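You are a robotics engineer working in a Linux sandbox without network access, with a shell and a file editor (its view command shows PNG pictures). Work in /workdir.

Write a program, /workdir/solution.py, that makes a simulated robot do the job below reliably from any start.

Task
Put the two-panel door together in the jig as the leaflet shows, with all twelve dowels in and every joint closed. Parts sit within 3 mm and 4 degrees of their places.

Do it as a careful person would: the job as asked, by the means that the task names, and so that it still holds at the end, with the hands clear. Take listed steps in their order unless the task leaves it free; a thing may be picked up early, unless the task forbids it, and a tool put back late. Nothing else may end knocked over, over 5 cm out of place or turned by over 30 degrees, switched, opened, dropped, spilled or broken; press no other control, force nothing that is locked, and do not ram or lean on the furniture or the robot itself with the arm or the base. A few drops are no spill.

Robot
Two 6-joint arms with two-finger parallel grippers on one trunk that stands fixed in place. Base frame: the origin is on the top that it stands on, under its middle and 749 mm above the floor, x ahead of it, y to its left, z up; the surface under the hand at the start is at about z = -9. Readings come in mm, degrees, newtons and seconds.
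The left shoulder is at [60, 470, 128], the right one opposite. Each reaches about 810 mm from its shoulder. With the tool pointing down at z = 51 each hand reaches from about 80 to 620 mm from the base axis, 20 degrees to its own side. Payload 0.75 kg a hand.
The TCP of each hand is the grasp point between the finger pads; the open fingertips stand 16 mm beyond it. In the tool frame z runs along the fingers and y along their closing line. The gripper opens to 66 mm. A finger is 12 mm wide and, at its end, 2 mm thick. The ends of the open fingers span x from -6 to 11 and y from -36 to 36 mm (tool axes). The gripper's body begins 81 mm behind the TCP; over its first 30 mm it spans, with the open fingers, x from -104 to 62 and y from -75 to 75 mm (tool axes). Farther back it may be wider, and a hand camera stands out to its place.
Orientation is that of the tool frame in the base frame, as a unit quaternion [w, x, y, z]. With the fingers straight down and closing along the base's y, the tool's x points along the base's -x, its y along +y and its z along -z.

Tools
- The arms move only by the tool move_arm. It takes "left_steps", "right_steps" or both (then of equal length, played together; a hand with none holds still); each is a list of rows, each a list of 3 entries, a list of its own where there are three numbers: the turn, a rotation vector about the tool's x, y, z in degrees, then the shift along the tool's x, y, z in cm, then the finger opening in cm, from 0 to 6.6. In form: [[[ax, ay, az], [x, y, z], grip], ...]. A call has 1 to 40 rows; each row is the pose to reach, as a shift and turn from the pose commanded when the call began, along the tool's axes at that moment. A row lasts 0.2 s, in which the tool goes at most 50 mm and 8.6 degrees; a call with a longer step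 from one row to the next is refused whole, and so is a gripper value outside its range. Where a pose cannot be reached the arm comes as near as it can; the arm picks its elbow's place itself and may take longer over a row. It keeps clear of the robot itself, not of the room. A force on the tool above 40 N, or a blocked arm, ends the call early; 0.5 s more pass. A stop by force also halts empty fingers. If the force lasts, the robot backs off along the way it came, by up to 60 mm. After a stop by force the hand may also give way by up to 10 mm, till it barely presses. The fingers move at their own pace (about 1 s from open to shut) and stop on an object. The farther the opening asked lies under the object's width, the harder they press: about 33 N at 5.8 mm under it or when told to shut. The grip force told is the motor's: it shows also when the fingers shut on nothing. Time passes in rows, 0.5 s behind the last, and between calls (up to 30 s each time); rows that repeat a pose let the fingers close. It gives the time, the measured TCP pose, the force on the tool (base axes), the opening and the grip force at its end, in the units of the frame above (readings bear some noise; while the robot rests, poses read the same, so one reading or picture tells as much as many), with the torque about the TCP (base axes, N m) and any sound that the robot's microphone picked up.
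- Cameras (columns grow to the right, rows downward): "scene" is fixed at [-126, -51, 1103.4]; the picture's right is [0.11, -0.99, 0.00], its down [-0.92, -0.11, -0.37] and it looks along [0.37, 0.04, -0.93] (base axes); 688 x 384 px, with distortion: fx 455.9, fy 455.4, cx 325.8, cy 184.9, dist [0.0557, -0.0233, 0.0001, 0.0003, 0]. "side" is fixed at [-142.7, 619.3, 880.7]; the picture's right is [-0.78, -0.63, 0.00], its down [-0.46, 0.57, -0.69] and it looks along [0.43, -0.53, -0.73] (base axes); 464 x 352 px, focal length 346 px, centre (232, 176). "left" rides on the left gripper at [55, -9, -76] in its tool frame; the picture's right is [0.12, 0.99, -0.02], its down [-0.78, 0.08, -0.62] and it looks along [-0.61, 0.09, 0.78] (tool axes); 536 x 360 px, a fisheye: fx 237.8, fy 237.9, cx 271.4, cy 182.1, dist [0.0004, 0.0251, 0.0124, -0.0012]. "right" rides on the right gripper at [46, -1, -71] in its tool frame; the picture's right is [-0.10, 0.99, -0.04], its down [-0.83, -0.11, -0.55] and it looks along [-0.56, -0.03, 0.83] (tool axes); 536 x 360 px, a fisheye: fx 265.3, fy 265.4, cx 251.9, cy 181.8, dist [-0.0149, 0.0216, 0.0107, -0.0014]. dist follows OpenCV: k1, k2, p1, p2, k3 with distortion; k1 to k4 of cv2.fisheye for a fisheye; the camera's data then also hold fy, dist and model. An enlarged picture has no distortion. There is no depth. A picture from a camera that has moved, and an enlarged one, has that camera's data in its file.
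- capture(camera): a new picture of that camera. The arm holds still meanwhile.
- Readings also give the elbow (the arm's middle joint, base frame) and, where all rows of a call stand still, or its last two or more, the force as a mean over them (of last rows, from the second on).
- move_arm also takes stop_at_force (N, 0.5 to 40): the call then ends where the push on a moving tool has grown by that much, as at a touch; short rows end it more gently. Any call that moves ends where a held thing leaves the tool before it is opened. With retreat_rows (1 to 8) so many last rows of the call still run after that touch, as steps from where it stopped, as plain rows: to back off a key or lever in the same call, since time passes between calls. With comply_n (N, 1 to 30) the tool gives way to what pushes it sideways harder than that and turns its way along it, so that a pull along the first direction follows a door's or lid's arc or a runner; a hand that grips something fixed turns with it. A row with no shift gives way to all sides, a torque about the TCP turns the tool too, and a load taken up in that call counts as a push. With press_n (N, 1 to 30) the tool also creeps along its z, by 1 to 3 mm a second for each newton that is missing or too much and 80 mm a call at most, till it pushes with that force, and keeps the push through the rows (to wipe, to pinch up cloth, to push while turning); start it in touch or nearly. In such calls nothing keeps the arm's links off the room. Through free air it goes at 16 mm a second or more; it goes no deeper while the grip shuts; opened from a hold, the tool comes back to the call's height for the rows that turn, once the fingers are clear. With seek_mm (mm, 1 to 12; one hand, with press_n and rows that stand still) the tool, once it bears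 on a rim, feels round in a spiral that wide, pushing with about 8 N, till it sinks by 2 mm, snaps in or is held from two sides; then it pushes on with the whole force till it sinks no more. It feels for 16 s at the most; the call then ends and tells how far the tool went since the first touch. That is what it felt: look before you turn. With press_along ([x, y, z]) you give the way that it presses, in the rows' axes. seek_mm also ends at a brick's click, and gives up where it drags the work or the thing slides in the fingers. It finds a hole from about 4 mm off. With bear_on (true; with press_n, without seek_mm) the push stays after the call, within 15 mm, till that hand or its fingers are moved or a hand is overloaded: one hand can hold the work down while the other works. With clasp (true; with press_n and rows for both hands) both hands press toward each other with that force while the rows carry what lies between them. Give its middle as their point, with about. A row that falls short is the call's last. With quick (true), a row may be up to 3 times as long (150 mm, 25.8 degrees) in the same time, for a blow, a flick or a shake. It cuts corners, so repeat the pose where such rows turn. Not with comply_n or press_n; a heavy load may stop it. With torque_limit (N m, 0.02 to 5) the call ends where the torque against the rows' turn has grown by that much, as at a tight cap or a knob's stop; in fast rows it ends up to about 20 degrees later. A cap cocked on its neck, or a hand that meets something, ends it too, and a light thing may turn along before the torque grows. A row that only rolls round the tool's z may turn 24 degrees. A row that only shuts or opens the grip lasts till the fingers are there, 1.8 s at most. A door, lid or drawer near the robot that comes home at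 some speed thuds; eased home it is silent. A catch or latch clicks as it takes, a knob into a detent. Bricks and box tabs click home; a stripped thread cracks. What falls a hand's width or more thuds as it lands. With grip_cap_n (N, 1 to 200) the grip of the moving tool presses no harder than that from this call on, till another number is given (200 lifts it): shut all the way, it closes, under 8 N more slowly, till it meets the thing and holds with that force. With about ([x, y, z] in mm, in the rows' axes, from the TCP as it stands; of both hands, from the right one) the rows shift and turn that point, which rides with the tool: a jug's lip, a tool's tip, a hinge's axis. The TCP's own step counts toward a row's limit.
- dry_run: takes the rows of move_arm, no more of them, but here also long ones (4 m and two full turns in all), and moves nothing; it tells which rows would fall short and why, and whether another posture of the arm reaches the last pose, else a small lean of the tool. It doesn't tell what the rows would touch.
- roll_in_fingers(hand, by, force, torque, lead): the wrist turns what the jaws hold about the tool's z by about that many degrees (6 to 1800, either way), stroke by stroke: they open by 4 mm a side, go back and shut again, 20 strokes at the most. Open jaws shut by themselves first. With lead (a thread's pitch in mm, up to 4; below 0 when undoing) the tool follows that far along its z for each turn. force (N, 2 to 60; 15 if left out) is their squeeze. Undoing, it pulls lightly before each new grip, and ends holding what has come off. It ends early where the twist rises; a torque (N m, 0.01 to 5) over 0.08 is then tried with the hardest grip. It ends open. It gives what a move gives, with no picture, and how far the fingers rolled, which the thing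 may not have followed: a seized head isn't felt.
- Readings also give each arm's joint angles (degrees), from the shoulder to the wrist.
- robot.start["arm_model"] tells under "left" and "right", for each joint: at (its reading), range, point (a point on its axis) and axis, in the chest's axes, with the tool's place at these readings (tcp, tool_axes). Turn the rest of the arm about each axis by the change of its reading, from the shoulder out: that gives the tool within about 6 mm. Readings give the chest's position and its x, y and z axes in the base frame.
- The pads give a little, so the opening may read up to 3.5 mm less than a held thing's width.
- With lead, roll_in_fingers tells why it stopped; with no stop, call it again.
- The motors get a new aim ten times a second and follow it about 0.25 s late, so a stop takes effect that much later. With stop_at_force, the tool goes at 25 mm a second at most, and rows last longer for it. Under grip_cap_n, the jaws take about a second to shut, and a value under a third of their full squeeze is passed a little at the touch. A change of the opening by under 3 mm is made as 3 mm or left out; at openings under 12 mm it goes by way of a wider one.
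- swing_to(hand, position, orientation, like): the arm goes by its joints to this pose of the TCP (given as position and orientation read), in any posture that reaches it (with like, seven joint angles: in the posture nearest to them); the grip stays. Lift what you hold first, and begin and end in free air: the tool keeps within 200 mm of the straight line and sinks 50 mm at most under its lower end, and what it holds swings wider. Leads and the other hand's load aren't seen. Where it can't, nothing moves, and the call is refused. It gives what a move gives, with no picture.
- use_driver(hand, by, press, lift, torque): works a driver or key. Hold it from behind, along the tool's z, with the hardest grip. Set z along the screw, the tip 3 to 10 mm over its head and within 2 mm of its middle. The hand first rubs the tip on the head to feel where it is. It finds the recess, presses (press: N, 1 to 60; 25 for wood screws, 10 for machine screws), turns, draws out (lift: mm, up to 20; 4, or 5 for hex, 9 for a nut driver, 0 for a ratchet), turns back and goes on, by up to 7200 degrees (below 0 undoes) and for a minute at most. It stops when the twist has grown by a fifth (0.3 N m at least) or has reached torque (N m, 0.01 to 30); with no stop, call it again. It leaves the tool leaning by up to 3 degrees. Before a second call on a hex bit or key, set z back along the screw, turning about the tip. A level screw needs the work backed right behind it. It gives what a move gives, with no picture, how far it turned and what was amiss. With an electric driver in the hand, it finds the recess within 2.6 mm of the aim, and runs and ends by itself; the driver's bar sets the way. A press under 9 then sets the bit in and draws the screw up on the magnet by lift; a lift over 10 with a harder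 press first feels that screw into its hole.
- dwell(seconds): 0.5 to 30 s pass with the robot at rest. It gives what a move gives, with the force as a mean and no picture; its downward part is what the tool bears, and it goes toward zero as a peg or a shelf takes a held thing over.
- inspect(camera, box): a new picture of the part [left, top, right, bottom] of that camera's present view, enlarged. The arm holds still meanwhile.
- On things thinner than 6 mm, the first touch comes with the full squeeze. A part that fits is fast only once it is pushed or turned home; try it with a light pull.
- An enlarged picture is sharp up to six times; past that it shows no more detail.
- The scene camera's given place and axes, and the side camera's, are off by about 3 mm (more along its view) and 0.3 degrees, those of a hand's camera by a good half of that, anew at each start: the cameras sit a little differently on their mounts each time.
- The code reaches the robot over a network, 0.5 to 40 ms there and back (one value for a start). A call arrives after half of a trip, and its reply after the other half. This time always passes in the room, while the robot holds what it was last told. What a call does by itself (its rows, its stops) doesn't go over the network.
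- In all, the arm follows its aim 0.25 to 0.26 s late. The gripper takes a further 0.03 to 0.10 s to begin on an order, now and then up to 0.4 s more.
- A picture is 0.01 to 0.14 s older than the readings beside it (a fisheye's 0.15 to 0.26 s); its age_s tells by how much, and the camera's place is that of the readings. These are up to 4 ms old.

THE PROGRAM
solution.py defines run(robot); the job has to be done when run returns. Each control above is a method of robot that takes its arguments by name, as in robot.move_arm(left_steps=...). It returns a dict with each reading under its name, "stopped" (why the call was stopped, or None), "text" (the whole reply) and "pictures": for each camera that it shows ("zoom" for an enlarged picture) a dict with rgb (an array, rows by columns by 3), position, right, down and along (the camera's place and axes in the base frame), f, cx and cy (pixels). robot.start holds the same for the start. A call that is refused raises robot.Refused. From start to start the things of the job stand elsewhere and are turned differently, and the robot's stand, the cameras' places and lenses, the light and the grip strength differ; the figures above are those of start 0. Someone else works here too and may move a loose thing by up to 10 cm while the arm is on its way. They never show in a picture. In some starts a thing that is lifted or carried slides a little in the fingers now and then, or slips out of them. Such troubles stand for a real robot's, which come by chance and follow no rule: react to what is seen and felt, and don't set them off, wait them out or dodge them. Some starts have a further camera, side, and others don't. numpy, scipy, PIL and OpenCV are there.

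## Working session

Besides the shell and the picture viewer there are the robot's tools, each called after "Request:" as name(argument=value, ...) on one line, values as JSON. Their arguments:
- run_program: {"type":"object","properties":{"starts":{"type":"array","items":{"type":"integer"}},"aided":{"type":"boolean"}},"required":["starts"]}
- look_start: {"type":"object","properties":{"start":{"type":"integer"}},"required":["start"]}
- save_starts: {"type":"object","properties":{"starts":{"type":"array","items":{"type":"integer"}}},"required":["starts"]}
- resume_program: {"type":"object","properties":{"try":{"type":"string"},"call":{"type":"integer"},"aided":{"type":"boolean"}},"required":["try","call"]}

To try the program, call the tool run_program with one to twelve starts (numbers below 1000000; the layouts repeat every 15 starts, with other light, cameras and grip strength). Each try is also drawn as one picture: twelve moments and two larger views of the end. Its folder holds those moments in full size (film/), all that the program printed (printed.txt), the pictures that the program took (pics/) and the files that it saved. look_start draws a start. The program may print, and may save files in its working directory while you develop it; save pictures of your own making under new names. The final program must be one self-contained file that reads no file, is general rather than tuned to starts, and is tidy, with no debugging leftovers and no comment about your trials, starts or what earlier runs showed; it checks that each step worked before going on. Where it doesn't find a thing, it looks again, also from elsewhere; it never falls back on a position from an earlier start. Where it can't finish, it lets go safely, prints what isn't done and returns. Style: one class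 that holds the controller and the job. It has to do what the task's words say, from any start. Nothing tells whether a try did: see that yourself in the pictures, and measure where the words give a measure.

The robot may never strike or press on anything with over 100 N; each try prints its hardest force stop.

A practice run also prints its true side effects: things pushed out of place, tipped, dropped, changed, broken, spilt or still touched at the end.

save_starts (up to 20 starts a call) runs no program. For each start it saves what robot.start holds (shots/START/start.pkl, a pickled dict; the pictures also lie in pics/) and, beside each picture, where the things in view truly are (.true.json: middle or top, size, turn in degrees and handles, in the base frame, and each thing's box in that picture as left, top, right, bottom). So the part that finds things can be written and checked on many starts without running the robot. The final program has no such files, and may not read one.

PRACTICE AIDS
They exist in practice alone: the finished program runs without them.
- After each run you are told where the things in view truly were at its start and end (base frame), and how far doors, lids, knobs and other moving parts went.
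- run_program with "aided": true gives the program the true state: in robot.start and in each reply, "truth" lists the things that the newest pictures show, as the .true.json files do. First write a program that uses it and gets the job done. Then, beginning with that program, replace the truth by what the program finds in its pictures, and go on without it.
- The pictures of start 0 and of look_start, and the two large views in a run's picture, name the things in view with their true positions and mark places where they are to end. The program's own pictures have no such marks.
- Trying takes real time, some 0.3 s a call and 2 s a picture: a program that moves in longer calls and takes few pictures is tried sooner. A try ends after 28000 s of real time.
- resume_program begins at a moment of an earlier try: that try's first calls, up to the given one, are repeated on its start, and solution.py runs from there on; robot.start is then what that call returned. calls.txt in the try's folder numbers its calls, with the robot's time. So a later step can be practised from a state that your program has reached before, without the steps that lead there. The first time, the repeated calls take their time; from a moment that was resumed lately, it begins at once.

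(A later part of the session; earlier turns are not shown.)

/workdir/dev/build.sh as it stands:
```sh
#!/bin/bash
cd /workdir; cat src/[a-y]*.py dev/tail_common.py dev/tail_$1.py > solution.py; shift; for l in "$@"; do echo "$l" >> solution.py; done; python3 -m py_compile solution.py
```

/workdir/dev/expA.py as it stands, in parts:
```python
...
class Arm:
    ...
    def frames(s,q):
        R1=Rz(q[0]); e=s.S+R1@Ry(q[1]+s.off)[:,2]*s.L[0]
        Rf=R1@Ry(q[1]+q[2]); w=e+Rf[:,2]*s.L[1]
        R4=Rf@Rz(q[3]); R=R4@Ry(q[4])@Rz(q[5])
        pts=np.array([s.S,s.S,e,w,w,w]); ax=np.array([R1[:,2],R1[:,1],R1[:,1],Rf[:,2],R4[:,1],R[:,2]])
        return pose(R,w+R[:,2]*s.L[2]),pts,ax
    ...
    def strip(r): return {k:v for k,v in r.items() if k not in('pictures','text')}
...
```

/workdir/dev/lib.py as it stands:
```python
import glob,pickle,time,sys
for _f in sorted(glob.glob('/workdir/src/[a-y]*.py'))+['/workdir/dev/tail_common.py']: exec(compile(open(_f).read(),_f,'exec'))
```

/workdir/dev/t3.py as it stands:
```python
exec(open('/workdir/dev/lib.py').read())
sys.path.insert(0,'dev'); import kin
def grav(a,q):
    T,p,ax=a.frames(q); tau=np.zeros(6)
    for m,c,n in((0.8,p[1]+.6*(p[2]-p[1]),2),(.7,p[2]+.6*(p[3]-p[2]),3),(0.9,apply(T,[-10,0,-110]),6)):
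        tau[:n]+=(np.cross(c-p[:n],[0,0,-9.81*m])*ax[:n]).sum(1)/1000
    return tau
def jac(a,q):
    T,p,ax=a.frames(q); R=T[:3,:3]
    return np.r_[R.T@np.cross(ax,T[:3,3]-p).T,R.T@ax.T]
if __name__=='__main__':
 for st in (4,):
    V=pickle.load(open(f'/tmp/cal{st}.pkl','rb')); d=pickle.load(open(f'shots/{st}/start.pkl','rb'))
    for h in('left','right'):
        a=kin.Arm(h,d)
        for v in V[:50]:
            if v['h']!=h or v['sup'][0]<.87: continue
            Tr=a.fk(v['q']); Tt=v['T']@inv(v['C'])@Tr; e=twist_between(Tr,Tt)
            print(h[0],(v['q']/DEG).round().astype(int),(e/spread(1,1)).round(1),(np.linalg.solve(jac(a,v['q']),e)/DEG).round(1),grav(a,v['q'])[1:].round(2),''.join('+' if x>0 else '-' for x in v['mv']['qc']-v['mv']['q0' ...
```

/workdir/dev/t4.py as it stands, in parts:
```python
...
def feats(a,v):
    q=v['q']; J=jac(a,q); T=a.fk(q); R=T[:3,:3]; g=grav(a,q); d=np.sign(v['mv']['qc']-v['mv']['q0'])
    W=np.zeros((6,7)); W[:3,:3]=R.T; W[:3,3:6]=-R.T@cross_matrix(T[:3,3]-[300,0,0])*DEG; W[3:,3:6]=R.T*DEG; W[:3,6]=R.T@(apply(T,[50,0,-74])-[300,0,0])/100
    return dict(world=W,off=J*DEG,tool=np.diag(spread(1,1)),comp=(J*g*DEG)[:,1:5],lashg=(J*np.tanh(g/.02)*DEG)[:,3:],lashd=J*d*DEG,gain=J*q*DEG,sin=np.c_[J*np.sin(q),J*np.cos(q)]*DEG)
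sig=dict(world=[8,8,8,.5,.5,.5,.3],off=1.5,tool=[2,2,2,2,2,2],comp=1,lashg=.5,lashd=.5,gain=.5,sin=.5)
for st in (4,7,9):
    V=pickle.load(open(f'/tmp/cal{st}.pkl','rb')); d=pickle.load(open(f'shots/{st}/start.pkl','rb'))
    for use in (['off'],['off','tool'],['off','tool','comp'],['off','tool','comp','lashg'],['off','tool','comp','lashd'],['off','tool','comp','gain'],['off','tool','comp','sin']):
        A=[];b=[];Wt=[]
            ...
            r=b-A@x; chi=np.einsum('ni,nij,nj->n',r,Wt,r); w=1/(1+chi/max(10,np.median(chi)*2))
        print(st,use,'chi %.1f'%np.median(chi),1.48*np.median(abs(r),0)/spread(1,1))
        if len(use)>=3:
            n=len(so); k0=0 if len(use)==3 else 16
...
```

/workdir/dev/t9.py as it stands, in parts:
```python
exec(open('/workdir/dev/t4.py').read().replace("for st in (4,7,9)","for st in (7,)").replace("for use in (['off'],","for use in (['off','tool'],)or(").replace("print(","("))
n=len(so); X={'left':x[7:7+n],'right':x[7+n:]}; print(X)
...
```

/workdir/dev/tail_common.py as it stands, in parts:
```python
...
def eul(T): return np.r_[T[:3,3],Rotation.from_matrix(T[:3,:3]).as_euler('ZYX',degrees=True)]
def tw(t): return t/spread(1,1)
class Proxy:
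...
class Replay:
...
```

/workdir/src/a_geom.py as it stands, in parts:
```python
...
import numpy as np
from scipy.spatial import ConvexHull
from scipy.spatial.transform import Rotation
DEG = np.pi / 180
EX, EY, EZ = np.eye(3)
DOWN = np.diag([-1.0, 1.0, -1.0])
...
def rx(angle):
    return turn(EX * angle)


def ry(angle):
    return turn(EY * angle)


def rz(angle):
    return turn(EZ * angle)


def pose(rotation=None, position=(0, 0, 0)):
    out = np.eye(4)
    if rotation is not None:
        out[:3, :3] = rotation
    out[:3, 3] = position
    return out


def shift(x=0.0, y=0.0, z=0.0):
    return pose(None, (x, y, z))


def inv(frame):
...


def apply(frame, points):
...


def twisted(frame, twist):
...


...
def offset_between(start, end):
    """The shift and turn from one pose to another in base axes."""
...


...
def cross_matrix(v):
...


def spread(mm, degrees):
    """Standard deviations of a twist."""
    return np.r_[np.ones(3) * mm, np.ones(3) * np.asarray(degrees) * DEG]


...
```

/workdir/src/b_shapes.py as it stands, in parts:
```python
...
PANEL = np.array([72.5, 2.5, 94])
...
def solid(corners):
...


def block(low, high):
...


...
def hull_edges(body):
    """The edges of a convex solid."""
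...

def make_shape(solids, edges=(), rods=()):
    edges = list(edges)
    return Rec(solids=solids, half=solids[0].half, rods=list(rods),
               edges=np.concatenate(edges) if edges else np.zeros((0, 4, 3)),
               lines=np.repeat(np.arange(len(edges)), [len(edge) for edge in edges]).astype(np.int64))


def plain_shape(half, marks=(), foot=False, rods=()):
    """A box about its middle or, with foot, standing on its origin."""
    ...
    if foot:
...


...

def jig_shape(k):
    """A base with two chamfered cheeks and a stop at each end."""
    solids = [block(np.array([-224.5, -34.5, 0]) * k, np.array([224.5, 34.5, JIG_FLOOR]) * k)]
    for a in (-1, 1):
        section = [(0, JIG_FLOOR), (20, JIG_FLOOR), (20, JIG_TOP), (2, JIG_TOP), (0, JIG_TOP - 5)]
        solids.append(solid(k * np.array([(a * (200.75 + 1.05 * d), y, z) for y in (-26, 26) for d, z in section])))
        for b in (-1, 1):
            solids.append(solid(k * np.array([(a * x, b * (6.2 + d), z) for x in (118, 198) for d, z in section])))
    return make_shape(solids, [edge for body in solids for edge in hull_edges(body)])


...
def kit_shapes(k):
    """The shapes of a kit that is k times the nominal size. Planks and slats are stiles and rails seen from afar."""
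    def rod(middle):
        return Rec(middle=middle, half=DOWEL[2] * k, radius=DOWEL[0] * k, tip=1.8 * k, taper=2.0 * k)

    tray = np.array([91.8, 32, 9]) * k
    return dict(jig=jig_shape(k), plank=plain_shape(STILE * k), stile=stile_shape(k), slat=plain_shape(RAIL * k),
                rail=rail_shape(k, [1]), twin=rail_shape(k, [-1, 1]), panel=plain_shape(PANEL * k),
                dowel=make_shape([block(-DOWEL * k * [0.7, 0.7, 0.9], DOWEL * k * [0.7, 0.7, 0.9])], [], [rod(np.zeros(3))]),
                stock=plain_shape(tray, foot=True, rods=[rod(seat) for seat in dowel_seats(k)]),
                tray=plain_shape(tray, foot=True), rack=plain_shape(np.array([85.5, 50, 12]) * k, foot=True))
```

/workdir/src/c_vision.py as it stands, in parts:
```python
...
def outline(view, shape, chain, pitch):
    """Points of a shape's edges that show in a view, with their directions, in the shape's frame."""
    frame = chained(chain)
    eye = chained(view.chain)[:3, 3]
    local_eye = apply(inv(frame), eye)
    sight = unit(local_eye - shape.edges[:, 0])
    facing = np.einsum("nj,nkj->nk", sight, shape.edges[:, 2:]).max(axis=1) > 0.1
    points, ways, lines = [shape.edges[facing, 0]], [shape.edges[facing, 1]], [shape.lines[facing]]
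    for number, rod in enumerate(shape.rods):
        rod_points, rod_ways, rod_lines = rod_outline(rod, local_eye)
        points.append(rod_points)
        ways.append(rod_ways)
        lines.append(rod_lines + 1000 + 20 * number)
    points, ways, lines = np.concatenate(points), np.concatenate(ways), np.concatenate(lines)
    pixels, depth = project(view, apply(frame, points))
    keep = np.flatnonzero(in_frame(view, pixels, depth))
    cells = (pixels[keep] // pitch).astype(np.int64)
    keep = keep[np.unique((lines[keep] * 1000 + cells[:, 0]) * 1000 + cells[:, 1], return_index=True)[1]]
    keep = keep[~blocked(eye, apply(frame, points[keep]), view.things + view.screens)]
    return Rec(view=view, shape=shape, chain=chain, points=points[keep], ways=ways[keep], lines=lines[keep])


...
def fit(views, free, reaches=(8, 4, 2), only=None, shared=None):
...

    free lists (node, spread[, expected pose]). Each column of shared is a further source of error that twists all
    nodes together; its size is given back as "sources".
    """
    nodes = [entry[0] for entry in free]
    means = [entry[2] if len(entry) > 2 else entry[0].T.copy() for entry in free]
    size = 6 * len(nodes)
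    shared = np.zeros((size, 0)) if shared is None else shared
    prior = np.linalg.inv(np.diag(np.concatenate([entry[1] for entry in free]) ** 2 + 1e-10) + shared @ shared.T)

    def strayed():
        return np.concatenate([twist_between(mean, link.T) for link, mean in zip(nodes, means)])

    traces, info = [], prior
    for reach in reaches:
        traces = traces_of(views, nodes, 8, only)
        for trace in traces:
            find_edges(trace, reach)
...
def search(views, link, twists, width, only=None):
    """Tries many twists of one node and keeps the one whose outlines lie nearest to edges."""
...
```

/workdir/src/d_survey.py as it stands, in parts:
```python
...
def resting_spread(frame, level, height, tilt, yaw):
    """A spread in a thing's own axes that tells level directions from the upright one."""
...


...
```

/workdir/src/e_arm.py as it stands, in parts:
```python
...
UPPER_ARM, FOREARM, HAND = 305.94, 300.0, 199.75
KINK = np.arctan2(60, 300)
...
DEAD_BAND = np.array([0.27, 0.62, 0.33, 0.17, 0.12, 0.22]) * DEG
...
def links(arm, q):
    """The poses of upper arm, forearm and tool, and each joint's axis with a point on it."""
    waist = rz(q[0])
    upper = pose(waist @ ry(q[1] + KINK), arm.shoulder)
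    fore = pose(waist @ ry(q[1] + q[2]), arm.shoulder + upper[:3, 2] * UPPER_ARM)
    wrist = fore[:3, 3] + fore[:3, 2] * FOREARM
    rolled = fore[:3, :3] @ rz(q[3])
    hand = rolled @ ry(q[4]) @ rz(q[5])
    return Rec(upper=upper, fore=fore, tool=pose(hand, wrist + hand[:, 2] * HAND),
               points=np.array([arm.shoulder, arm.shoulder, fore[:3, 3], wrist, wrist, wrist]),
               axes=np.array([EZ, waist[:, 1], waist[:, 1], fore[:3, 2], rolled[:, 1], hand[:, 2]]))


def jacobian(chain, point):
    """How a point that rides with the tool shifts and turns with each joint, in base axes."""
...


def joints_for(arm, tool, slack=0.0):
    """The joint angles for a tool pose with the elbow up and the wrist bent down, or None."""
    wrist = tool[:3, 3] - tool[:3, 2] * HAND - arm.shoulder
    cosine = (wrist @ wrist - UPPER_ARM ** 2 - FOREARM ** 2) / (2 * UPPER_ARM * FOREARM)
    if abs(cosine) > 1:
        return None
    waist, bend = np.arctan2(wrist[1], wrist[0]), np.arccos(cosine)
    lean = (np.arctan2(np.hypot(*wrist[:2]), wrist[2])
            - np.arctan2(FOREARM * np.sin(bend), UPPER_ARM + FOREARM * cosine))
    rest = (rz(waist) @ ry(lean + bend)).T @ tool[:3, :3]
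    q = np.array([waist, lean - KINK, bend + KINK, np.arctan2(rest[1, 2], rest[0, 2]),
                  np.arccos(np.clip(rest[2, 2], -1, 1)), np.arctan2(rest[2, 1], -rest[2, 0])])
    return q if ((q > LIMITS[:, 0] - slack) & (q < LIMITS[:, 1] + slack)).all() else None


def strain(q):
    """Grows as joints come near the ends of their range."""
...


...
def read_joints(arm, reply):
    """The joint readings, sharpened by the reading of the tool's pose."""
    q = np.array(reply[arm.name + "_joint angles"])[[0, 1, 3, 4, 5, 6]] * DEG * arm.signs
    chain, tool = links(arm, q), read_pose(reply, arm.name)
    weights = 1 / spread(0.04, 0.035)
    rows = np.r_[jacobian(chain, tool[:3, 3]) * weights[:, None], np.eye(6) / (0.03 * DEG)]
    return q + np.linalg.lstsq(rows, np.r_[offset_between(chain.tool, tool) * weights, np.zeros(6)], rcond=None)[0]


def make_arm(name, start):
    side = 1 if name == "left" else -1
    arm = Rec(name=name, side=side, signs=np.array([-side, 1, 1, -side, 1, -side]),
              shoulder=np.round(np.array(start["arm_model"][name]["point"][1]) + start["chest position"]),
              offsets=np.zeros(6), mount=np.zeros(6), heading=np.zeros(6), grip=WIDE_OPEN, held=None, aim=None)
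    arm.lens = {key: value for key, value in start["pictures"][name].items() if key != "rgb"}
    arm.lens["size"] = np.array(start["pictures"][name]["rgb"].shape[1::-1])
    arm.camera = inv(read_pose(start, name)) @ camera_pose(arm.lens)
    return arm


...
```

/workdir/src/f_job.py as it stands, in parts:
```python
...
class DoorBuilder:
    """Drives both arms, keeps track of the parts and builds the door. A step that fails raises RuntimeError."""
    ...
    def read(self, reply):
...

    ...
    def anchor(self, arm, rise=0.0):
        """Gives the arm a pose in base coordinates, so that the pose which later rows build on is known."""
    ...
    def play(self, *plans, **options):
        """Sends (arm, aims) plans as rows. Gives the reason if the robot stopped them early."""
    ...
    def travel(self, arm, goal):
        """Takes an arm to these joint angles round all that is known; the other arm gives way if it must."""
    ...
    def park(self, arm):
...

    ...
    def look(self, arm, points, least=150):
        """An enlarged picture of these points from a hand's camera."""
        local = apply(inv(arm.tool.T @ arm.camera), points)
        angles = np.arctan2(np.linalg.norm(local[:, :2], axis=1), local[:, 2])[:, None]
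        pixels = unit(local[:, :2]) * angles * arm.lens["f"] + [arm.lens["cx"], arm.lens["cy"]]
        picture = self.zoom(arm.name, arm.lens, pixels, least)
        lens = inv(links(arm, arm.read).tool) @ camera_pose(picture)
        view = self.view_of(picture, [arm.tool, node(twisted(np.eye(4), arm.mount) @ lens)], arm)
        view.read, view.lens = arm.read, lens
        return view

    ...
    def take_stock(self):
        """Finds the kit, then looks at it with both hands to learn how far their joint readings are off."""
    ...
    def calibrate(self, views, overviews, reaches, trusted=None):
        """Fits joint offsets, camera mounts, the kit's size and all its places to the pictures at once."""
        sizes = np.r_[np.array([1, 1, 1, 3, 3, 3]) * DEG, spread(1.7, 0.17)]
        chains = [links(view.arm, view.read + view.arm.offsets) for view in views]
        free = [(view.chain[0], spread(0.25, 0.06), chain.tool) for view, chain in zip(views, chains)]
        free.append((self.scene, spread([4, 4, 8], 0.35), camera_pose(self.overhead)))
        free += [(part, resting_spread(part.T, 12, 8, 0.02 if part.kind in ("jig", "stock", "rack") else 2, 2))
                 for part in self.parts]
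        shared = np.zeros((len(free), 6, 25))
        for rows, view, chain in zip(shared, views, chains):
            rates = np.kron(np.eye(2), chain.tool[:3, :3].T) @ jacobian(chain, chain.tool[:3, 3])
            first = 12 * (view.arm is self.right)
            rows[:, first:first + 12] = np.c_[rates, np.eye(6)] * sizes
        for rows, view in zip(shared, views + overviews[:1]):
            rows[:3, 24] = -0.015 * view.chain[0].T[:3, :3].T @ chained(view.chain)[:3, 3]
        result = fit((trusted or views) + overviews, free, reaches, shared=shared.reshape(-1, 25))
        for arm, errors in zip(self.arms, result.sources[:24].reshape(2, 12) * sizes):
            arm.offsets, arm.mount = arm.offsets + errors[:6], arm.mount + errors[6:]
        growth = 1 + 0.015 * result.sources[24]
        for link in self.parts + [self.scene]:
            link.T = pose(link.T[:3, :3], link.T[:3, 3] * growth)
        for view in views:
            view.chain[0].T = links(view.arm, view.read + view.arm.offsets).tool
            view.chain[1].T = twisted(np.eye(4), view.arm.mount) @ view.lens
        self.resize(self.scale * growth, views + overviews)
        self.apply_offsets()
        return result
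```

View /tmp/a.png

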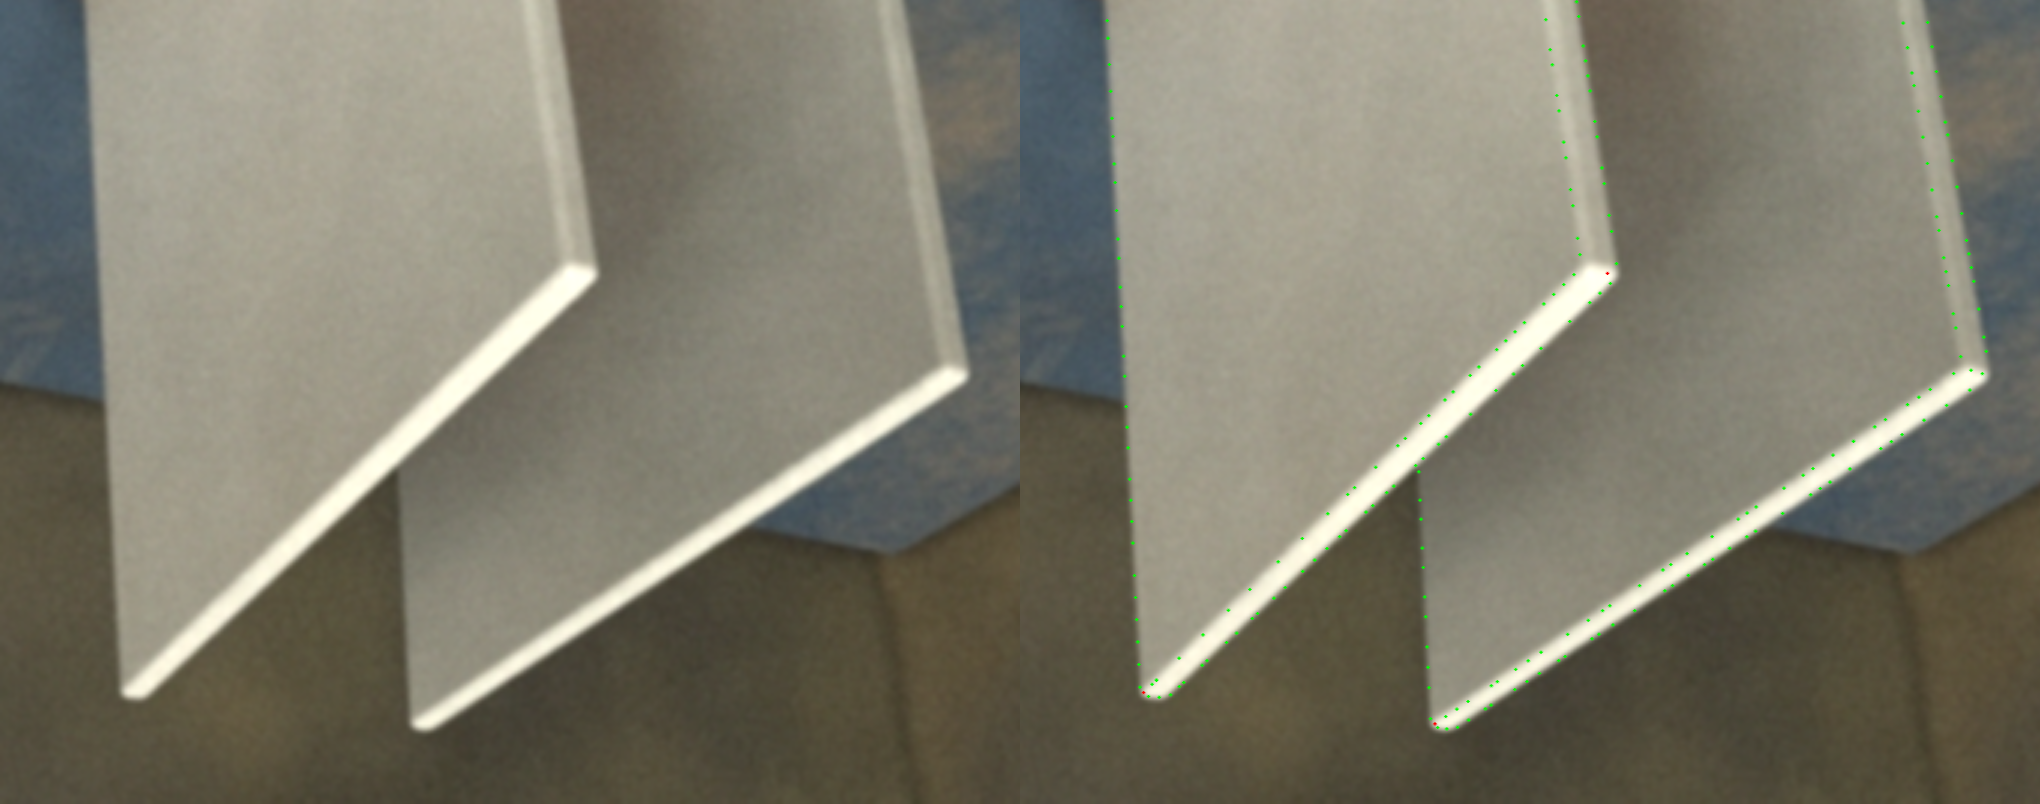

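```bash
cd /workdir && python3 - <<'EOF'
s=open('dev/t4.py').read()
s=s.replace("    return dict(world=W,","""    _,p,ax=a.frames(q); Z=np.zeros((3,3)); Rs=[np.eye(3),rz(q[0]),rz(q[0])@ry(q[1]),rz(q[0])@ry(q[1]+q[2]),rz(q[0])@ry(q[1]+q[2])@rz(q[3]),R@rz(-q[5])]
    sh=lambda M: np.r_[R.T@M,Z]
    ro=lambda M,o: np.r_[R.T@np.cross(M.T,T[:3,3]-o).T,R.T@M]*DEG
    return dict(base=sh(np.eye(3)),tilt=ro(np.eye(3),p[0])[:,:2],links=np.hstack([sh(M) for M in Rs[1:]]),axes=np.hstack([ro(M,o) for M,o in zip(Rs[1:],p[1:])]),world=W,""")
s=s.replace("sig=dict(","sig=dict(base=3,tilt=.5,links=1.5,axes=.4,").replace("tool=[2,2,2,2,2,2]","tool=[2,2,2,.2,.2,.2]")
a=s.index("    for use in"); b=s.index("\n",a)
s=s[:a]+"    for use in [['off','tool']+e for e in ([],['base'],['tilt'],['links'],['axes'],['comp'],['lashg'],['lashd'],['gain'],['sin'],['base','tilt','links','axes'])]:"+s[b:]
s=s[:s.index("        if len(use)>=3")]+"        if use[2:] in (['base'],['comp'],['lashg']): n=len(so); print('    ',x[19:7+n],x[19+n:])\n"
open('dev/t4b.py','w').write(s)
EOF
python3 dev/t4b.py
```

```text
4 ['off', 'tool'] chi 4.8 [0.26 0.42 0.3  0.08 0.09 0.04]
4 ['off', 'tool', 'base'] chi 3.8 [0.28 0.3  0.29 0.08 0.07 0.04]
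     [-0.55  1.04 -1.18] [ 0.82 -0.02  1.35]
4 ['off', 'tool', 'tilt'] chi 3.7 [0.26 0.34 0.27 0.09 0.07 0.04]
4 ['off', 'tool', 'links'] chi 3.2 [0.22 0.34 0.26 0.08 0.07 0.04]
4 ['off', 'tool', 'axes'] chi 4.1 [0.24 0.34 0.3  0.07 0.08 0.04]
4 ['off', 'tool', 'comp'] chi 3.9 [0.26 0.33 0.29 0.07 0.08 0.05]
     [-0.    0.03  0.05  0.09] [ 0.02 -0.05  0.05  0.01]
4 ['off', 'tool', 'lashg'] chi 4.7 [0.26 0.4  0.3  0.08 0.09 0.04]
     [ 0.01  0.02 -0.  ] [-0.01 -0.01 -0.01]
4 ['off', 'tool', 'lashd'] chi 4.3 [0.26 0.38 0.3  0.07 0.07 0.05]
4 ['off', 'tool', 'gain'] chi 3.9 [0.28 0.33 0.26 0.08 0.08 0.04]
4 ['off', 'tool', 'sin'] chi 3.8 [0.24 0.35 0.26 0.07 0.08 0.05]
4 ['off', 'tool', 'base', 'tilt', 'links', 'axes'] chi 3.1 [0.21 0.3  0.2  0.08 0.06 0.05]
7 ['off', 'tool'] chi 8.3 [0.5  0.38 0.33 0.12 0.12 0.06]
7 ['off', 'tool', 'base'] chi 5.1 [0.3  0.25 0.24 0.09 0.09 0.05]
     [1.3  0.3  3.27] [-1.13 -1.26 -3.32]
7 ['off', 'tool', 'tilt'] chi 3.0 [0.26 0.28 0.24 0.07 0.07 0.04]
7 ['off', 'tool', 'links'] chi 4.2 [0.25 0.31 0.25 0.09 0.09 0.05]
7 ['off', 'tool', 'axes'] chi 5.3 [0.3  0.33 0.34 0.1  0.08 0.04]
7 ['off', 'tool', 'comp'] chi 6.0 [0.36 0.34 0.33 0.12 0.1  0.05]
     [ 0.02 -0.06  0.26 -0.21] [-0.    0.1   0.01  0.14]
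7 ['off', 'tool', 'lashg'] chi 6.9 [0.39 0.39 0.37 0.11 0.11 0.05]
     [ 0.03 -0.05  0.  ] [ 0.01  0.03 -0.02]
7 ['off', 'tool', 'lashd'] chi 7.2 [0.39 0.36 0.31 0.1  0.12 0.06]
7 ['off', 'tool', 'gain'] chi 6.3 [0.42 0.39 0.28 0.11 0.11 0.06]
7 ['off', 'tool', 'sin'] chi 6.1 [0.42 0.39 0.29 0.1  0.11 0.05]
7 ['off', 'tool', 'base', 'tilt', 'links', 'axes'] chi 2.4 [0.2  0.21 0.21 0.06 0.06 0.04]
9 ['off', 'tool'] chi 9.7 [0.46 0.61 0.33 0.1  0.12 0.07]
9 ['off', 'tool', 'base'] chi 5.6 [0.3  0.31 0.19 0.08 0.07 0.05]
     [0.84 1.69 3.48] [-0.03 -1.97 -3.8 ]
9 ['off', 'tool', 'tilt'] chi 4.2 [0.27 0.29 0.2  0.06 0.05 0.03]
9 ['off', 'tool', 'links'] chi 4.9 [0.25 0.29 0.25 0.08 0.07 0.05]
9 ['off', 'tool', 'axes'] chi 6.0 [0.31 0.47 0.38 0.08 0.08 0.05]
9 ['off', 'tool', 'comp'] chi 8.2 [0.36 0.61 0.32 0.08 0.12 0.06]
     [ 0.03 -0.05  0.05 -0.17] [ 0.01  0.02 -0.09  0.03]
9 ['off', 'tool', 'lashg'] chi 8.7 [0.5  0.61 0.31 0.1  0.12 0.06]
     [ 0.03 -0.02  0.02] [-0.01 -0.01 -0.07]
9 ['off', 'tool', 'lashd'] chi 8.3 [0.35 0.65 0.3  0.09 0.12 0.05]
9 ['off', 'tool', 'gain'] chi 8.7 [0.37 0.51 0.27 0.11 0.1  0.06]
9 ['off', 'tool', 'sin'] chi 8.6 [0.35 0.54 0.29 0.1  0.1  0.06]
9 ['off', 'tool', 'base', 'tilt', 'links', 'axes'] chi 2.0 [0.21 0.21 0.18 0.04 0.04 0.03]
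```

```bash
cd /workdir && python3 - <<'EOF'
s=open('dev/t4b.py').read()
a=s.index("    for use in"); b=s.index("\n",a)
s=s[:a]+"    for use in [['off','tool','tilt']+e for e in ([],['base'],['links'],['axes'],['comp'],['lashg'],['lashd'],['gain'],['sin'],['base','comp'],['base','lashd'],['base','gain'])]:"+s[b:]
s=s[:s.index("        print(st,use")]+"        n=len(so); print(st,use[3:],'chi %.1f'%np.median(chi), *((x[19:7+n],x[19+n:]) if use[3:] in ([],['base'],['comp'],['lashd']) else ()))\n"
open('dev/t4b.py','w').write(s)
EOF
python3 dev/t4b.py
```

```text
4 [] chi 3.7 [ 0.13 -0.17] [0.03 0.04]
4 ['base'] chi 3.5 [ 0.09 -0.19 -0.54  1.07  0.08] [ 0.01  0.04  0.78 -0.09  0.05]
4 ['links'] chi 3.1
4 ['axes'] chi 3.7
4 ['comp'] chi 3.5 [ 0.08 -0.19  0.01 -0.    0.02  0.03] [-0.03  0.06  0.01  0.01 -0.01 -0.01]
4 ['lashg'] chi 3.5
4 ['lashd'] chi 3.8 [ 0.1  -0.18  0.01 -0.02 -0.02 -0.   -0.03  0.  ] [ 0.02  0.05 -0.   -0.   -0.02 -0.   -0.02 -0.  ]
4 ['gain'] chi 3.5
4 ['sin'] chi 3.3
4 ['base', 'comp'] chi 3.6
4 ['base', 'lashd'] chi 3.4
4 ['base', 'gain'] chi 3.5
7 [] chi 3.0 [0.   0.47] [-0.14 -0.26]
7 ['base'] chi 2.7 [-0.03  0.45  1.23  0.26  0.  ] [-0.1  -0.26 -1.03 -1.13 -0.04]
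7 ['links'] chi 2.5
7 ['axes'] chi 2.5
7 ['comp'] chi 2.7 [-0.25  0.38  0.01  0.04  0.3  -0.03] [-0.08 -0.24  0.01  0.    0.08  0.06]
7 ['lashg'] chi 2.9
7 ['lashd'] chi 2.4 [-0.1   0.44  0.   -0.01 -0.01 -0.03 -0.01 -0.01] [-0.15 -0.25  0.01 -0.01 -0.03 -0.01 -0.   -0.  ]
7 ['gain'] chi 2.4
7 ['sin'] chi 2.2
7 ['base', 'comp'] chi 2.7
7 ['base', 'lashd'] chi 2.2
7 ['base', 'gain'] chi 2.4
9 [] chi 4.2 [-0.02  0.65] [ 0.14 -0.28]
9 ['base'] chi 2.8 [-0.07  0.59  0.8   1.52 -0.05] [ 0.14 -0.29  0.07 -1.74 -0.17]
9 ['links'] chi 2.5
9 ['axes'] chi 3.3
9 ['comp'] chi 3.7 [-0.12  0.61  0.02 -0.01  0.11  0.02] [ 0.17 -0.29  0.02 -0.01  0.09 -0.06]
9 ['lashg'] chi 3.8
9 ['lashd'] chi 3.7 [-0.04  0.61  0.01 -0.01 -0.04 -0.02 -0.01  0.  ] [ 0.15 -0.27  0.01  0.01 -0.01 -0.01 -0.   -0.  ]
9 ['gain'] chi 2.8
9 ['sin'] chi 2.7
9 ['base', 'comp'] chi 2.8
9 ['base', 'lashd'] chi 2.4
9 ['base', 'gain'] chi 2.5
```

```bash
cd /workdir
python3 - <<'EOF'
import re
def sub(fn,*pairs):
    s=open(fn).read()
    for a,b in zip(pairs[::2],pairs[1::2]):
        assert a in s,(fn,a); s=s.replace(a,b)
    open(fn,'w').write(s)
open('/workdir/dev/ed.py','w').write('''def sub(fn,*pairs):
    fn='/workdir/'+fn; s=open(fn).read()
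    for a,b in zip(pairs[::2],pairs[1::2]):
        assert s.count(a)==1,(fn,s.count(a),a); s=s.replace(a,b)
    open(fn,'w').write(s)
def redef(fn,name,text):
    """replace the def called name by text"""
    import re
    fn='/workdir/'+fn; s=open(fn).read(); m=list(re.finditer(r'^( *)def %s\\('%name,s,re.M)); assert len(m)==1,(name,len(m)); m=m[0]; n=len(m.group(1))
    e=re.compile(r'\\n+(?= {0,%d}[^ \\n])|\\n*\\Z'%n).search(s,m.end())
    open(fn,'w').write(s[:m.start()]+text.strip('\\n')+s[e.start():])
''')
sub('src/e_arm.py',
'''    waist = rz(q[0])
    upper = pose(waist @ ry(q[1] + KINK), arm.shoulder)
    fore = pose(waist @ ry(q[1] + q[2]), arm.shoulder + upper[:3, 2] * UPPER_ARM)''',
'''    waist, shoulder = arm.base[:3, :3] @ rz(q[0]), arm.base[:3, 3]
    upper = pose(waist @ ry(q[1] + KINK), shoulder)
    fore = pose(waist @ ry(q[1] + q[2]), shoulder + upper[:3, 2] * UPPER_ARM)''',
'np.array([arm.shoulder, arm.shoulder, fore','np.array([shoulder, shoulder, fore','np.array([EZ, waist[:, 1]','np.array([waist[:, 2], waist[:, 1]',
'''    wrist = tool[:3, 3] - tool[:3, 2] * HAND - arm.shoulder
''','''    tool = inv(arm.base) @ tool
    wrist = tool[:3, 3] - tool[:3, 2] * HAND
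''',
'chain, tool = links(arm, q), read_pose','chain, tool = links(arm.nominal, q), read_pose',
'''    arm.lens = {key''','''    arm.base = arm.footing = shift(*arm.shoulder)
    arm.nominal = Rec(base=arm.base)
    arm.lens = {key''','heading=np.zeros(6), ','heading=np.zeros(6), bias=np.zeros(6),\n              ')
sub('src/f_job.py',
'lens = inv(links(arm, arm.read).tool)','lens = inv(links(arm.nominal, arm.read).tool)',
'spread(1.7, 0.17)]','spread(1.7, 0.17), spread(1.7, 0.35)]','np.array([1, 1, 1, 3, 3, 3])','np.array([0.7, 0.7, 0.7, 2.5, 2.5, 2.5])',
'6, 25))','6, 37))','first = 12 *','first = 18 *','first + 12] = np.c_[rates, np.eye(6)]','first + 18] = np.c_[rates, np.eye(6), carried(inv(chain.tool) @ view.arm.base)]',
'rows[:3, 24]','rows[:3, 36]','reshape(-1, 25)','reshape(-1, 37)','sources[:24].reshape(2, 12)','sources[:36].reshape(2, 18)',
'''arm.mount + errors[6:]
''','''arm.mount + errors[6:12]
            arm.base = arm.footing = twisted(arm.base, errors[12:])
''','sources[24]','sources[36]',
'''        free += [(part, resting_spread(part.T, 12, 8, 0.02 if part.kind in ("jig", "stock", "rack") else 2, 2))
                 for part in self.parts]
''','''        for part in self.parts:
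            if part.kind in ("jig", "stock", "rack"):
                free.append((part, resting_spread(part.T, 12, 8, 0.01, 2), levelled(part.T)))
            else:
                free.append((part, resting_spread(part.T, 12, 8, 2, 2)))
''')
sub('src/a_geom.py','''def spread(''','''def carried(frame):
    """Turns a twist of this frame into the same motion as a twist of its parent."""
    axes = frame[:3, :3]
    return np.block([[axes, cross_matrix(frame[:3, 3]) @ axes], [np.zeros((3, 3)), axes]])


def levelled(frame):
    return pose(rz(np.arctan2(frame[1, 0], frame[0, 0])), frame[:3, 3])


def spread(''')
sub('src/b_shapes.py','np.array([85.5, 50, 12])','np.array([85, 50, 14])','panel=plain_shape(PANEL * k)','panel=panel_shape(k)',
'''def jig_shape''','''def panel_shape(k):
    """A board with chamfered edges, of which only the silhouette is sharp."""
    signs = np.array(list(itertools.product((-1, 1), repeat=3)))
    hull = solid(np.r_[signs * (PANEL - [2, 0, 2]), signs * (PANEL - [0, 1.1, 0])] * k)
    shape = make_shape([hull], hull_edges(hull), blunt=True)
    hull.corners = signs * PANEL * k
    return shape


def jig_shape''','def make_shape(solids, edges=(), rods=()):','def make_shape(solids, edges=(), rods=(), blunt=False):','rods=list(rods),','rods=list(rods), blunt=blunt,')
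sub('src/c_vision.py','''    facing = np.einsum("nj,nkj->nk", sight, shape.edges[:, 2:]).max(axis=1) > 0.1
''','''    fronts = np.einsum("nj,nkj->nk", sight, shape.edges[:, 2:])
    facing = fronts.prod(axis=1) < 0 if shape.blunt else fronts.max(axis=1) > 0.1
''','''    prior = np.linalg.inv(np.diag(np.concatenate([entry[1] for entry in free]) ** 2 + 1e-10) + shared @ shared.T)
''','''    own = block_diag(*[np.diag(entry[1]) if np.ndim(entry[1]) == 1 else entry[1] for entry in free])
    prior = np.linalg.inv(own @ own.T + shared @ shared.T + 1e-10 * np.eye(size))
''')
sub('src/a_geom.py','from scipy.spatial import ConvexHull','from scipy.linalg import block_diag\nfrom scipy.spatial import ConvexHull')
EOF
cat > /tmp/t.py <<'EOF'
exec(open('/workdir/dev/lib.py').read())
b=DoorBuilder(Replay('runs/010_start0/log.pkl')); views,ov=b.take_stock()
for p in b.parts: print(p.kind,eul(p.T))
for a in b.arms: print(a.offsets/DEG,tw(a.mount),eul(a.base))
EOF
python3 /tmp/t.py
cat > dev/tail_servo.py <<'EOF'
def run(robot):
    p=Proxy(robot); b=DoorBuilder(p); rng=np.random.default_rng(0); a=b.right
    for arm in b.arms: b.anchor(arm,30)
    b.park(b.left); P=np.array([3,0,38.])
    def target():
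        while True:
            T=pose(rx(rng.uniform(0,.6))@rz(np.pi/2)@DOWN,(300,rng.uniform(-150,100),rng.choice([110,250]))); q=joints_for(a,shift(z=30)@T)
            if q is not None and strain(q)<.2: return T
    T=target(); b.travel(a,joints_for(a,T))
    for d in (0,1e-4):
        out=[]
        for i in range(6): b.play((a,[a.aim+d*(-1)**i])); out.append(tw(offset_between(T,a.tool.T)))
        print('still',d,np.std(out,0))
    for mode in ('open','int','frozen','incr','incrfrozen'):
        E=[]; rng=np.random.default_rng(0)
        for k in range(7):
            T=target(); a.bias=np.zeros(6); b.travel(a,joints_for(a,shift(z=25)@T)); row=[]
            for i,z in enumerate((15,10,7,5,3,1.5,0,-2)):
                G=shift(z=z)@T; q=joints_for(a,G)
                if 'frozen' in mode and i>=2:
                    J=jacobian(links(a,a.q),apply(a.tool.T,P)); W=1/spread([.2,.2,.6],[.4,.8,.5]); e=offset_between(a.tool.T@shift(*P),G@shift(*P))
                    q=a.q+np.r_[0,np.linalg.lstsq(J[:,1:]*W[:,None],e*W,rcond=None)[0]]
                if 'incr' in mode and i>=1:
                    dq=q-a.q; h=np.clip(a.heading+dq/(.06*DEG),-1,1)
                    if 'frozen' in mode and i>=2: h[0]=0
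                    aims=[a.aim+(h-a.heading)*DEAD_BAND+dq*u for u in(.6,1)]; a.heading=h
                else:
                    if 'frozen' in mode and i>=2: a.heading[0]=0
                    aims=[x+a.bias for x in b.aims(a,[a.q+(q-a.q)*u for u in(.6,1)])]
                b.play((a,aims))
                if mode!='open': a.bias=a.bias+.5*(q-a.q)
                row.append(tw(offset_between(G@shift(*P),a.tool.T@shift(*P))))
            E.append(row)
        E=np.array(E); print(mode); print(np.sqrt((E**2).mean(0))[[0,1,3,5,6,7]].T[:3]); print(np.sqrt((E[:,3:]**2).mean((0,1))))
EOF
dev/build.sh servo
```

```text
Traceback (most recent call last):
  File "/tmp/t.py", line 2, in <module>
    b=DoorBuilder(Replay('runs/010_start0/log.pkl')); views,ov=b.take_stock()
                                                               ~~~~~~~~~~~~^^
  File "/workdir/src/f_job.py", line 325, in take_stock
    views.append(self.look_ahead(arm))
                 ~~~~~~~~~~~~~~~^^^^^
  File "/workdir/src/f_job.py", line 203, in look_ahead
    return self.look(arm, apply(arm.tool.T, arm.camera[:3, 3] + ahead))
           ~~~~~~~~~^^^^^^^^^^^^^^^^^^^^^^^^^^^^^^^^^^^^^^^^^^^^^^^^^^^
  File "/workdir/src/f_job.py", line 195, in look
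    picture = self.zoom(arm.name, arm.lens, pixels, least)
  File "/workdir/src/f_job.py", line 167, in zoom
    return self.robot.inspect(camera=camera, box=[int(edge) for edge in box])["pictures"]["zoom"]
           ~~~~~~~~~~~~~~~~~~^^^^^^^^^^^^^^^^^^^^^^^^^^^^^^^^^^^^^^^^^^^^^^^^
  File "/workdir/dev/tail_common.py", line 33, in call
    n,k,r=s.log[s.i]; s.i+=1; assert n==name,(n,name); return r
                                     ^^^^^^^
AssertionError: ('move_arm', 'inspect')
```

Request:
run_program(starts=[7], aided=true)

```text
start 7: the program ran to its end; ended at 366 s after 331 calls; force stops 0; side effects: none; picture: runs/011_start7/film.png
truly, at the start (base frame, mm): door stile middle [423.0, -42.0, 7.0], turned -78.0 degrees; door stile middle [233.0, 10.0, 8.0], turned -89.0 degrees; single-grooved rail middle [324.0, 247.0, 13.0], turned -87.0 degrees; twin-grooved rail middle [325.0, 312.0, 13.0], turned -93.0 degrees; single-grooved rail middle [331.0, 396.0, 13.0], turned -103.0 degrees; door panel middle [352.0, -393.0, 93.0], turned -94.0 degrees; door panel middle [412.0, -396.0, 93.0], turned -94.0 degrees; fluted dowel middle [221.0, -313.0, 20.0], turned -94.0 degrees; fluted dowel middle [219.0, -342.0, 20.0], turned -94.0 degrees; fluted dowel middle [216.0, -398.0, 20.0], turned -94.0 degrees; fluted dowel middle [214.0, -426.0, 20.0], turned -94.0 degrees; fluted dowel middle [212.0, -454.0, 20.0], turned -94.0 degrees; fluted dowel middle [253.0, -316.0, 20.0], turned -94.0 degrees; fluted dowel middle [244.0, -456.0, 20.0], turned -94.0 degrees; door leaflet middle [683.0, 291.0, 123.0], turned -95.0 degrees
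truly, at the end (base frame, mm): door stile middle [423.0, -42.0, 7.0], turned -78.0 degrees; door stile middle [233.0, 10.0, 8.0], turned -89.0 degrees; single-grooved rail middle [324.0, 247.0, 13.0], turned -87.0 degrees; twin-grooved rail middle [325.0, 312.0, 13.0], turned -93.0 degrees; single-grooved rail middle [331.0, 396.0, 13.0], turned -103.0 degrees; door panel middle [352.0, -393.0, 93.0], turned -94.0 degrees; door panel middle [412.0, -396.0, 93.0], turned -94.0 degrees
still 0 [0. 0. 0. 0. 0. 0.]
still 0.0001 [0.18 0.04 0.18 0.01 0.02 0.03]
open
[[0.52 0.83 0.73 0.78 0.87 0.55]
 [1.23 0.81 0.63 0.7  0.7  0.58]
 [0.88 0.9  1.04 1.18 0.83 0.7 ]]
[0.71 0.66 0.99 0.11 0.12 0.08]
int
[[0.54 0.95 0.75 0.6  0.78 0.65]
 [0.43 0.47 0.39 0.52 0.43 0.74]
 [1.18 0.89 1.12 0.98 0.89 1.02]]
[0.68 0.55 0.99 0.11 0.13 0.15]
frozen
[[0.78 0.74 0.31 0.83 0.93 0.4 ]
 [0.43 0.82 0.59 0.72 0.65 0.56]
 [0.74 0.68 0.91 0.91 1.63 1.68]]
[0.64 0.63 1.22 0.18 0.22 0.13]
incr
[[0.54 0.71 0.72 1.09 0.54 0.89]
 [1.22 0.67 0.63 0.7  0.9  1.18]
 [0.97 0.64 1.1  0.67 1.62 1.12]]
[0.87 0.93 1.14 0.17 0.16 0.17]
incrfrozen
[[0.94 0.72 0.74 0.7  0.61 0.51]
 [1.09 0.41 0.69 0.67 0.86 0.36]
 [0.79 0.83 1.19 1.02 0.89 1.19]]
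[0.63 0.73 1.06 0.2  0.19 0.16]
```

```bash
cd /workdir && cat > dev/tail_servo.py <<'EOF'
def run(robot):
    p=Proxy(robot); b=DoorBuilder(p); rng=np.random.default_rng(0); a=b.right
    for arm in b.arms: b.anchor(arm,30)
    T=pose(rx(.4)@rz(np.pi/2)@DOWN,(300,-50,150)); b.travel(a,joints_for(a,T)); I=np.eye(6)
    def series(tag,f,n=12):
        out=[]; base=a.aim.copy(); q0=a.q.copy()
        for i in range(n): b.play((a,[base+d*DEG for d in f(i)])); out.append((a.q-q0-(a.aim-base))/DEG)
        out=np.array(out); print(tag,'sd',out[2:].std(0),'j4',out[:,4])
    for d in (.03,.1,.3,1,3): series('roll %.2f'%d,lambda i:[I[5]*d*(i+1)])
    series('roll 1 hold',lambda i:[-I[5]*(i+1)]*5)
    series('roll out-back',lambda i:[I[5]*3,I[5]*0])
    for d in (.03,.1,.3,-1): series('pitch %.2f'%d,lambda i:[I[4]*d*(i+1)])
    series('pitch .3 hold',lambda i:[I[4]*.3*(i+1)]*5)
    series('pitch .3 slow',lambda i:[I[4]*.3*(i+u) for u in np.linspace(.1,1,10)])
    series('waist .1',lambda i:[I[0]*.1*(i+1)])
    series('shoulder .1',lambda i:[I[1]*.1*(i+1)])
    print(p.last['text'])
EOF
dev/build.sh servo
```

```text
(no output)
```

Request:
run_program(starts=[7], aided=true)

```text
start 7: the program ran to its end; ended at 182 s after 183 calls; force stops 0; side effects: none; picture: runs/012_start7/film.png
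truly, at the start (base frame, mm): door stile middle [423.0, -42.0, 7.0], turned -78.0 degrees; door stile middle [233.0, 10.0, 8.0], turned -89.0 degrees; single-grooved rail middle [324.0, 247.0, 13.0], turned -87.0 degrees; twin-grooved rail middle [325.0, 312.0, 13.0], turned -93.0 degrees; single-grooved rail middle [331.0, 396.0, 13.0], turned -103.0 degrees; door panel middle [352.0, -393.0, 93.0], turned -94.0 degrees; door panel middle [412.0, -396.0, 93.0], turned -94.0 degrees; fluted dowel middle [221.0, -313.0, 20.0], turned -94.0 degrees; fluted dowel middle [219.0, -342.0, 20.0], turned -94.0 degrees; fluted dowel middle [216.0, -398.0, 20.0], turned -94.0 degrees; fluted dowel middle [214.0, -426.0, 20.0], turned -94.0 degrees; fluted dowel middle [212.0, -454.0, 20.0], turned -94.0 degrees; fluted dowel middle [253.0, -316.0, 20.0], turned -94.0 degrees; fluted dowel middle [244.0, -456.0, 20.0], turned -94.0 degrees; door leaflet middle [683.0, 291.0, 123.0], turned -95.0 degrees
truly, at the end (base frame, mm): door stile middle [423.0, -42.0, 7.0], turned -78.0 degrees; door stile middle [233.0, 10.0, 8.0], turned -89.0 degrees; single-grooved rail middle [324.0, 247.0, 13.0], turned -87.0 degrees; twin-grooved rail middle [325.0, 312.0, 13.0], turned -93.0 degrees; single-grooved rail middle [331.0, 396.0, 13.0], turned -103.0 degrees; door panel middle [352.0, -393.0, 93.0], turned -94.0 degrees; door panel middle [412.0, -396.0, 93.0], turned -94.0 degrees; door leaflet middle [683.0, 291.0, 123.0], turned -95.0 degrees
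0.01 -0.01 -0.01 -0.01  0.18]
roll 0.10 sd [0.01 0.02 0.05 0.02 0.14 0.12] j4 [ 0.    0.    0.    0.    0.06 -0.1  -0.2  -0.2  -0.3  -0.36  0.01  0.01]
roll 0.30 sd [0.01 0.02 0.02 0.07 0.13 0.25] j4 [ 0.   -0.1  -0.3  -0.12 -0.12 -0.05  0.08  0.01  0.01 -0.09 -0.09  0.2 ]
roll 1.00 sd [0.01 0.01 0.02 0.1  0.13 0.13] j4 [-0.2  -0.13 -0.35 -0.17 -0.39 -0.2  -0.02 -0.08 -0.35 -0.29 -0.02 -0.21]
roll 3.00 sd [0.01 0.01 0.02 0.1  0.11 0.12] j4 [ 0.12 -0.1   0.11 -0.1   0.11 -0.16 -0.01 -0.19 -0.2  -0.02 -0.17  0.03]
roll 1 hold sd [0.01 0.02 0.01 0.18 0.15 0.25] j4 [-0.33 -0.01 -0.02 -0.01 -0.15 -0.23 -0.14 -0.12 -0.2   0.06  0.06  0.28]
roll out-back sd [0.01 0.09 0.06 0.07 0.18 0.11] j4 [-0.04  0.19 -0.22  0.06 -0.4  -0.27 -0.01 -0.22 -0.29 -0.58 -0.37 -0.45]
pitch 0.03 sd [0.   0.01 0.01 0.01 0.06 0.02] j4 [-0.03 -0.12  0.15  0.12  0.2   0.17  0.14  0.11  0.08  0.05  0.02 -0.01]
pitch 0.10 sd [0.01 0.01 0.02 0.02 0.1  0.02] j4 [ 0.23  0.18  0.08  0.29  0.19  0.09  0.17  0.09 -0.01  0.09 -0.01  0.31]
pitch 0.30 sd [0.01 0.01 0.02 0.02 0.14 0.02] j4 [-0.03 -0.14 -0.08 -0.16 -0.24 -0.33 -0.43 -0.1  -0.02  0.06 -0.2  -0.25]
pitch -1.00 sd [0.01 0.04 0.04 0.14 0.15 0.08] j4 [0.43 0.29 0.71 0.55 0.55 0.43 0.26 0.64 0.4  0.76 0.54 0.32]
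pitch .3 hold sd [0.02 0.01 0.02 0.04 0.1  0.01] j4 [-0.08 -0.09 -0.19 -0.3  -0.36 -0.18 -0.19 -0.26 -0.39 -0.09 -0.11 -0.13]
pitch .3 slow sd [0.01 0.04 0.06 0.02 0.12 0.03] j4 [-0.27 -0.28  0.04 -0.06 -0.08 -0.05  0.02 -0.16 -0.06 -0.36  0.12 -0.05]
waist .1 sd [0.08 0.02 0.06 0.01 0.08 0.01] j4 [0.02 0.47 0.46 0.5  0.49 0.49 0.49 0.5  0.5  0.29 0.36 0.29]
shoulder .1 sd [0.01 0.09 0.03 0.15 0.11 0.09] j4 [ 0.02  0.14 -0.01 -0.16 -0.15 -0.3  -0.07 -0.07 -0.19 -0.34 -0.03 -0.01]
t: 182.3
left_position: [392.7, 471.0, 227.1]
left_orientation: [-0.017, 0.002, 1.0, 0.001]
left_ft_force: [-2.0, -0.1, -1.6]
left_torque: [0.01, -0.04, 0.02]
left_finger_gap: 66.0
left_gripper_force: 0.1
left_joint angles: [-0.1, -3.8, 0.0, 94.6, -0.1, 91.2, -0.4]
left_elbow: [99.9, 470.0, 430.9]
right_position: [288.9, -43.9, 136.9]
right_orientation: [0.065, -0.417, 0.889, 0.175]
right_ft_force: [-0.4, -1.9, 0.5]
right_torque: [-0.05, -0.02, 0.01]
right_finger_gap: 66.0
right_gripper_force: 0.1
right_joint angles: [56.3, 14.9, 0.0, 90.5, 15.6, 58.4, -0.3]
right_elbow: [134.9, -357.9, 402.7]
right joints allow a turn about the tool's z of: [170.0, -170.0]
chest position: [-0.0, -0.0, 128.0]
chest axes: [[1.0, 0.0, 0.0], [0.0, 1.0, 0.0], [0.0, 0.0, 1.0]]
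```

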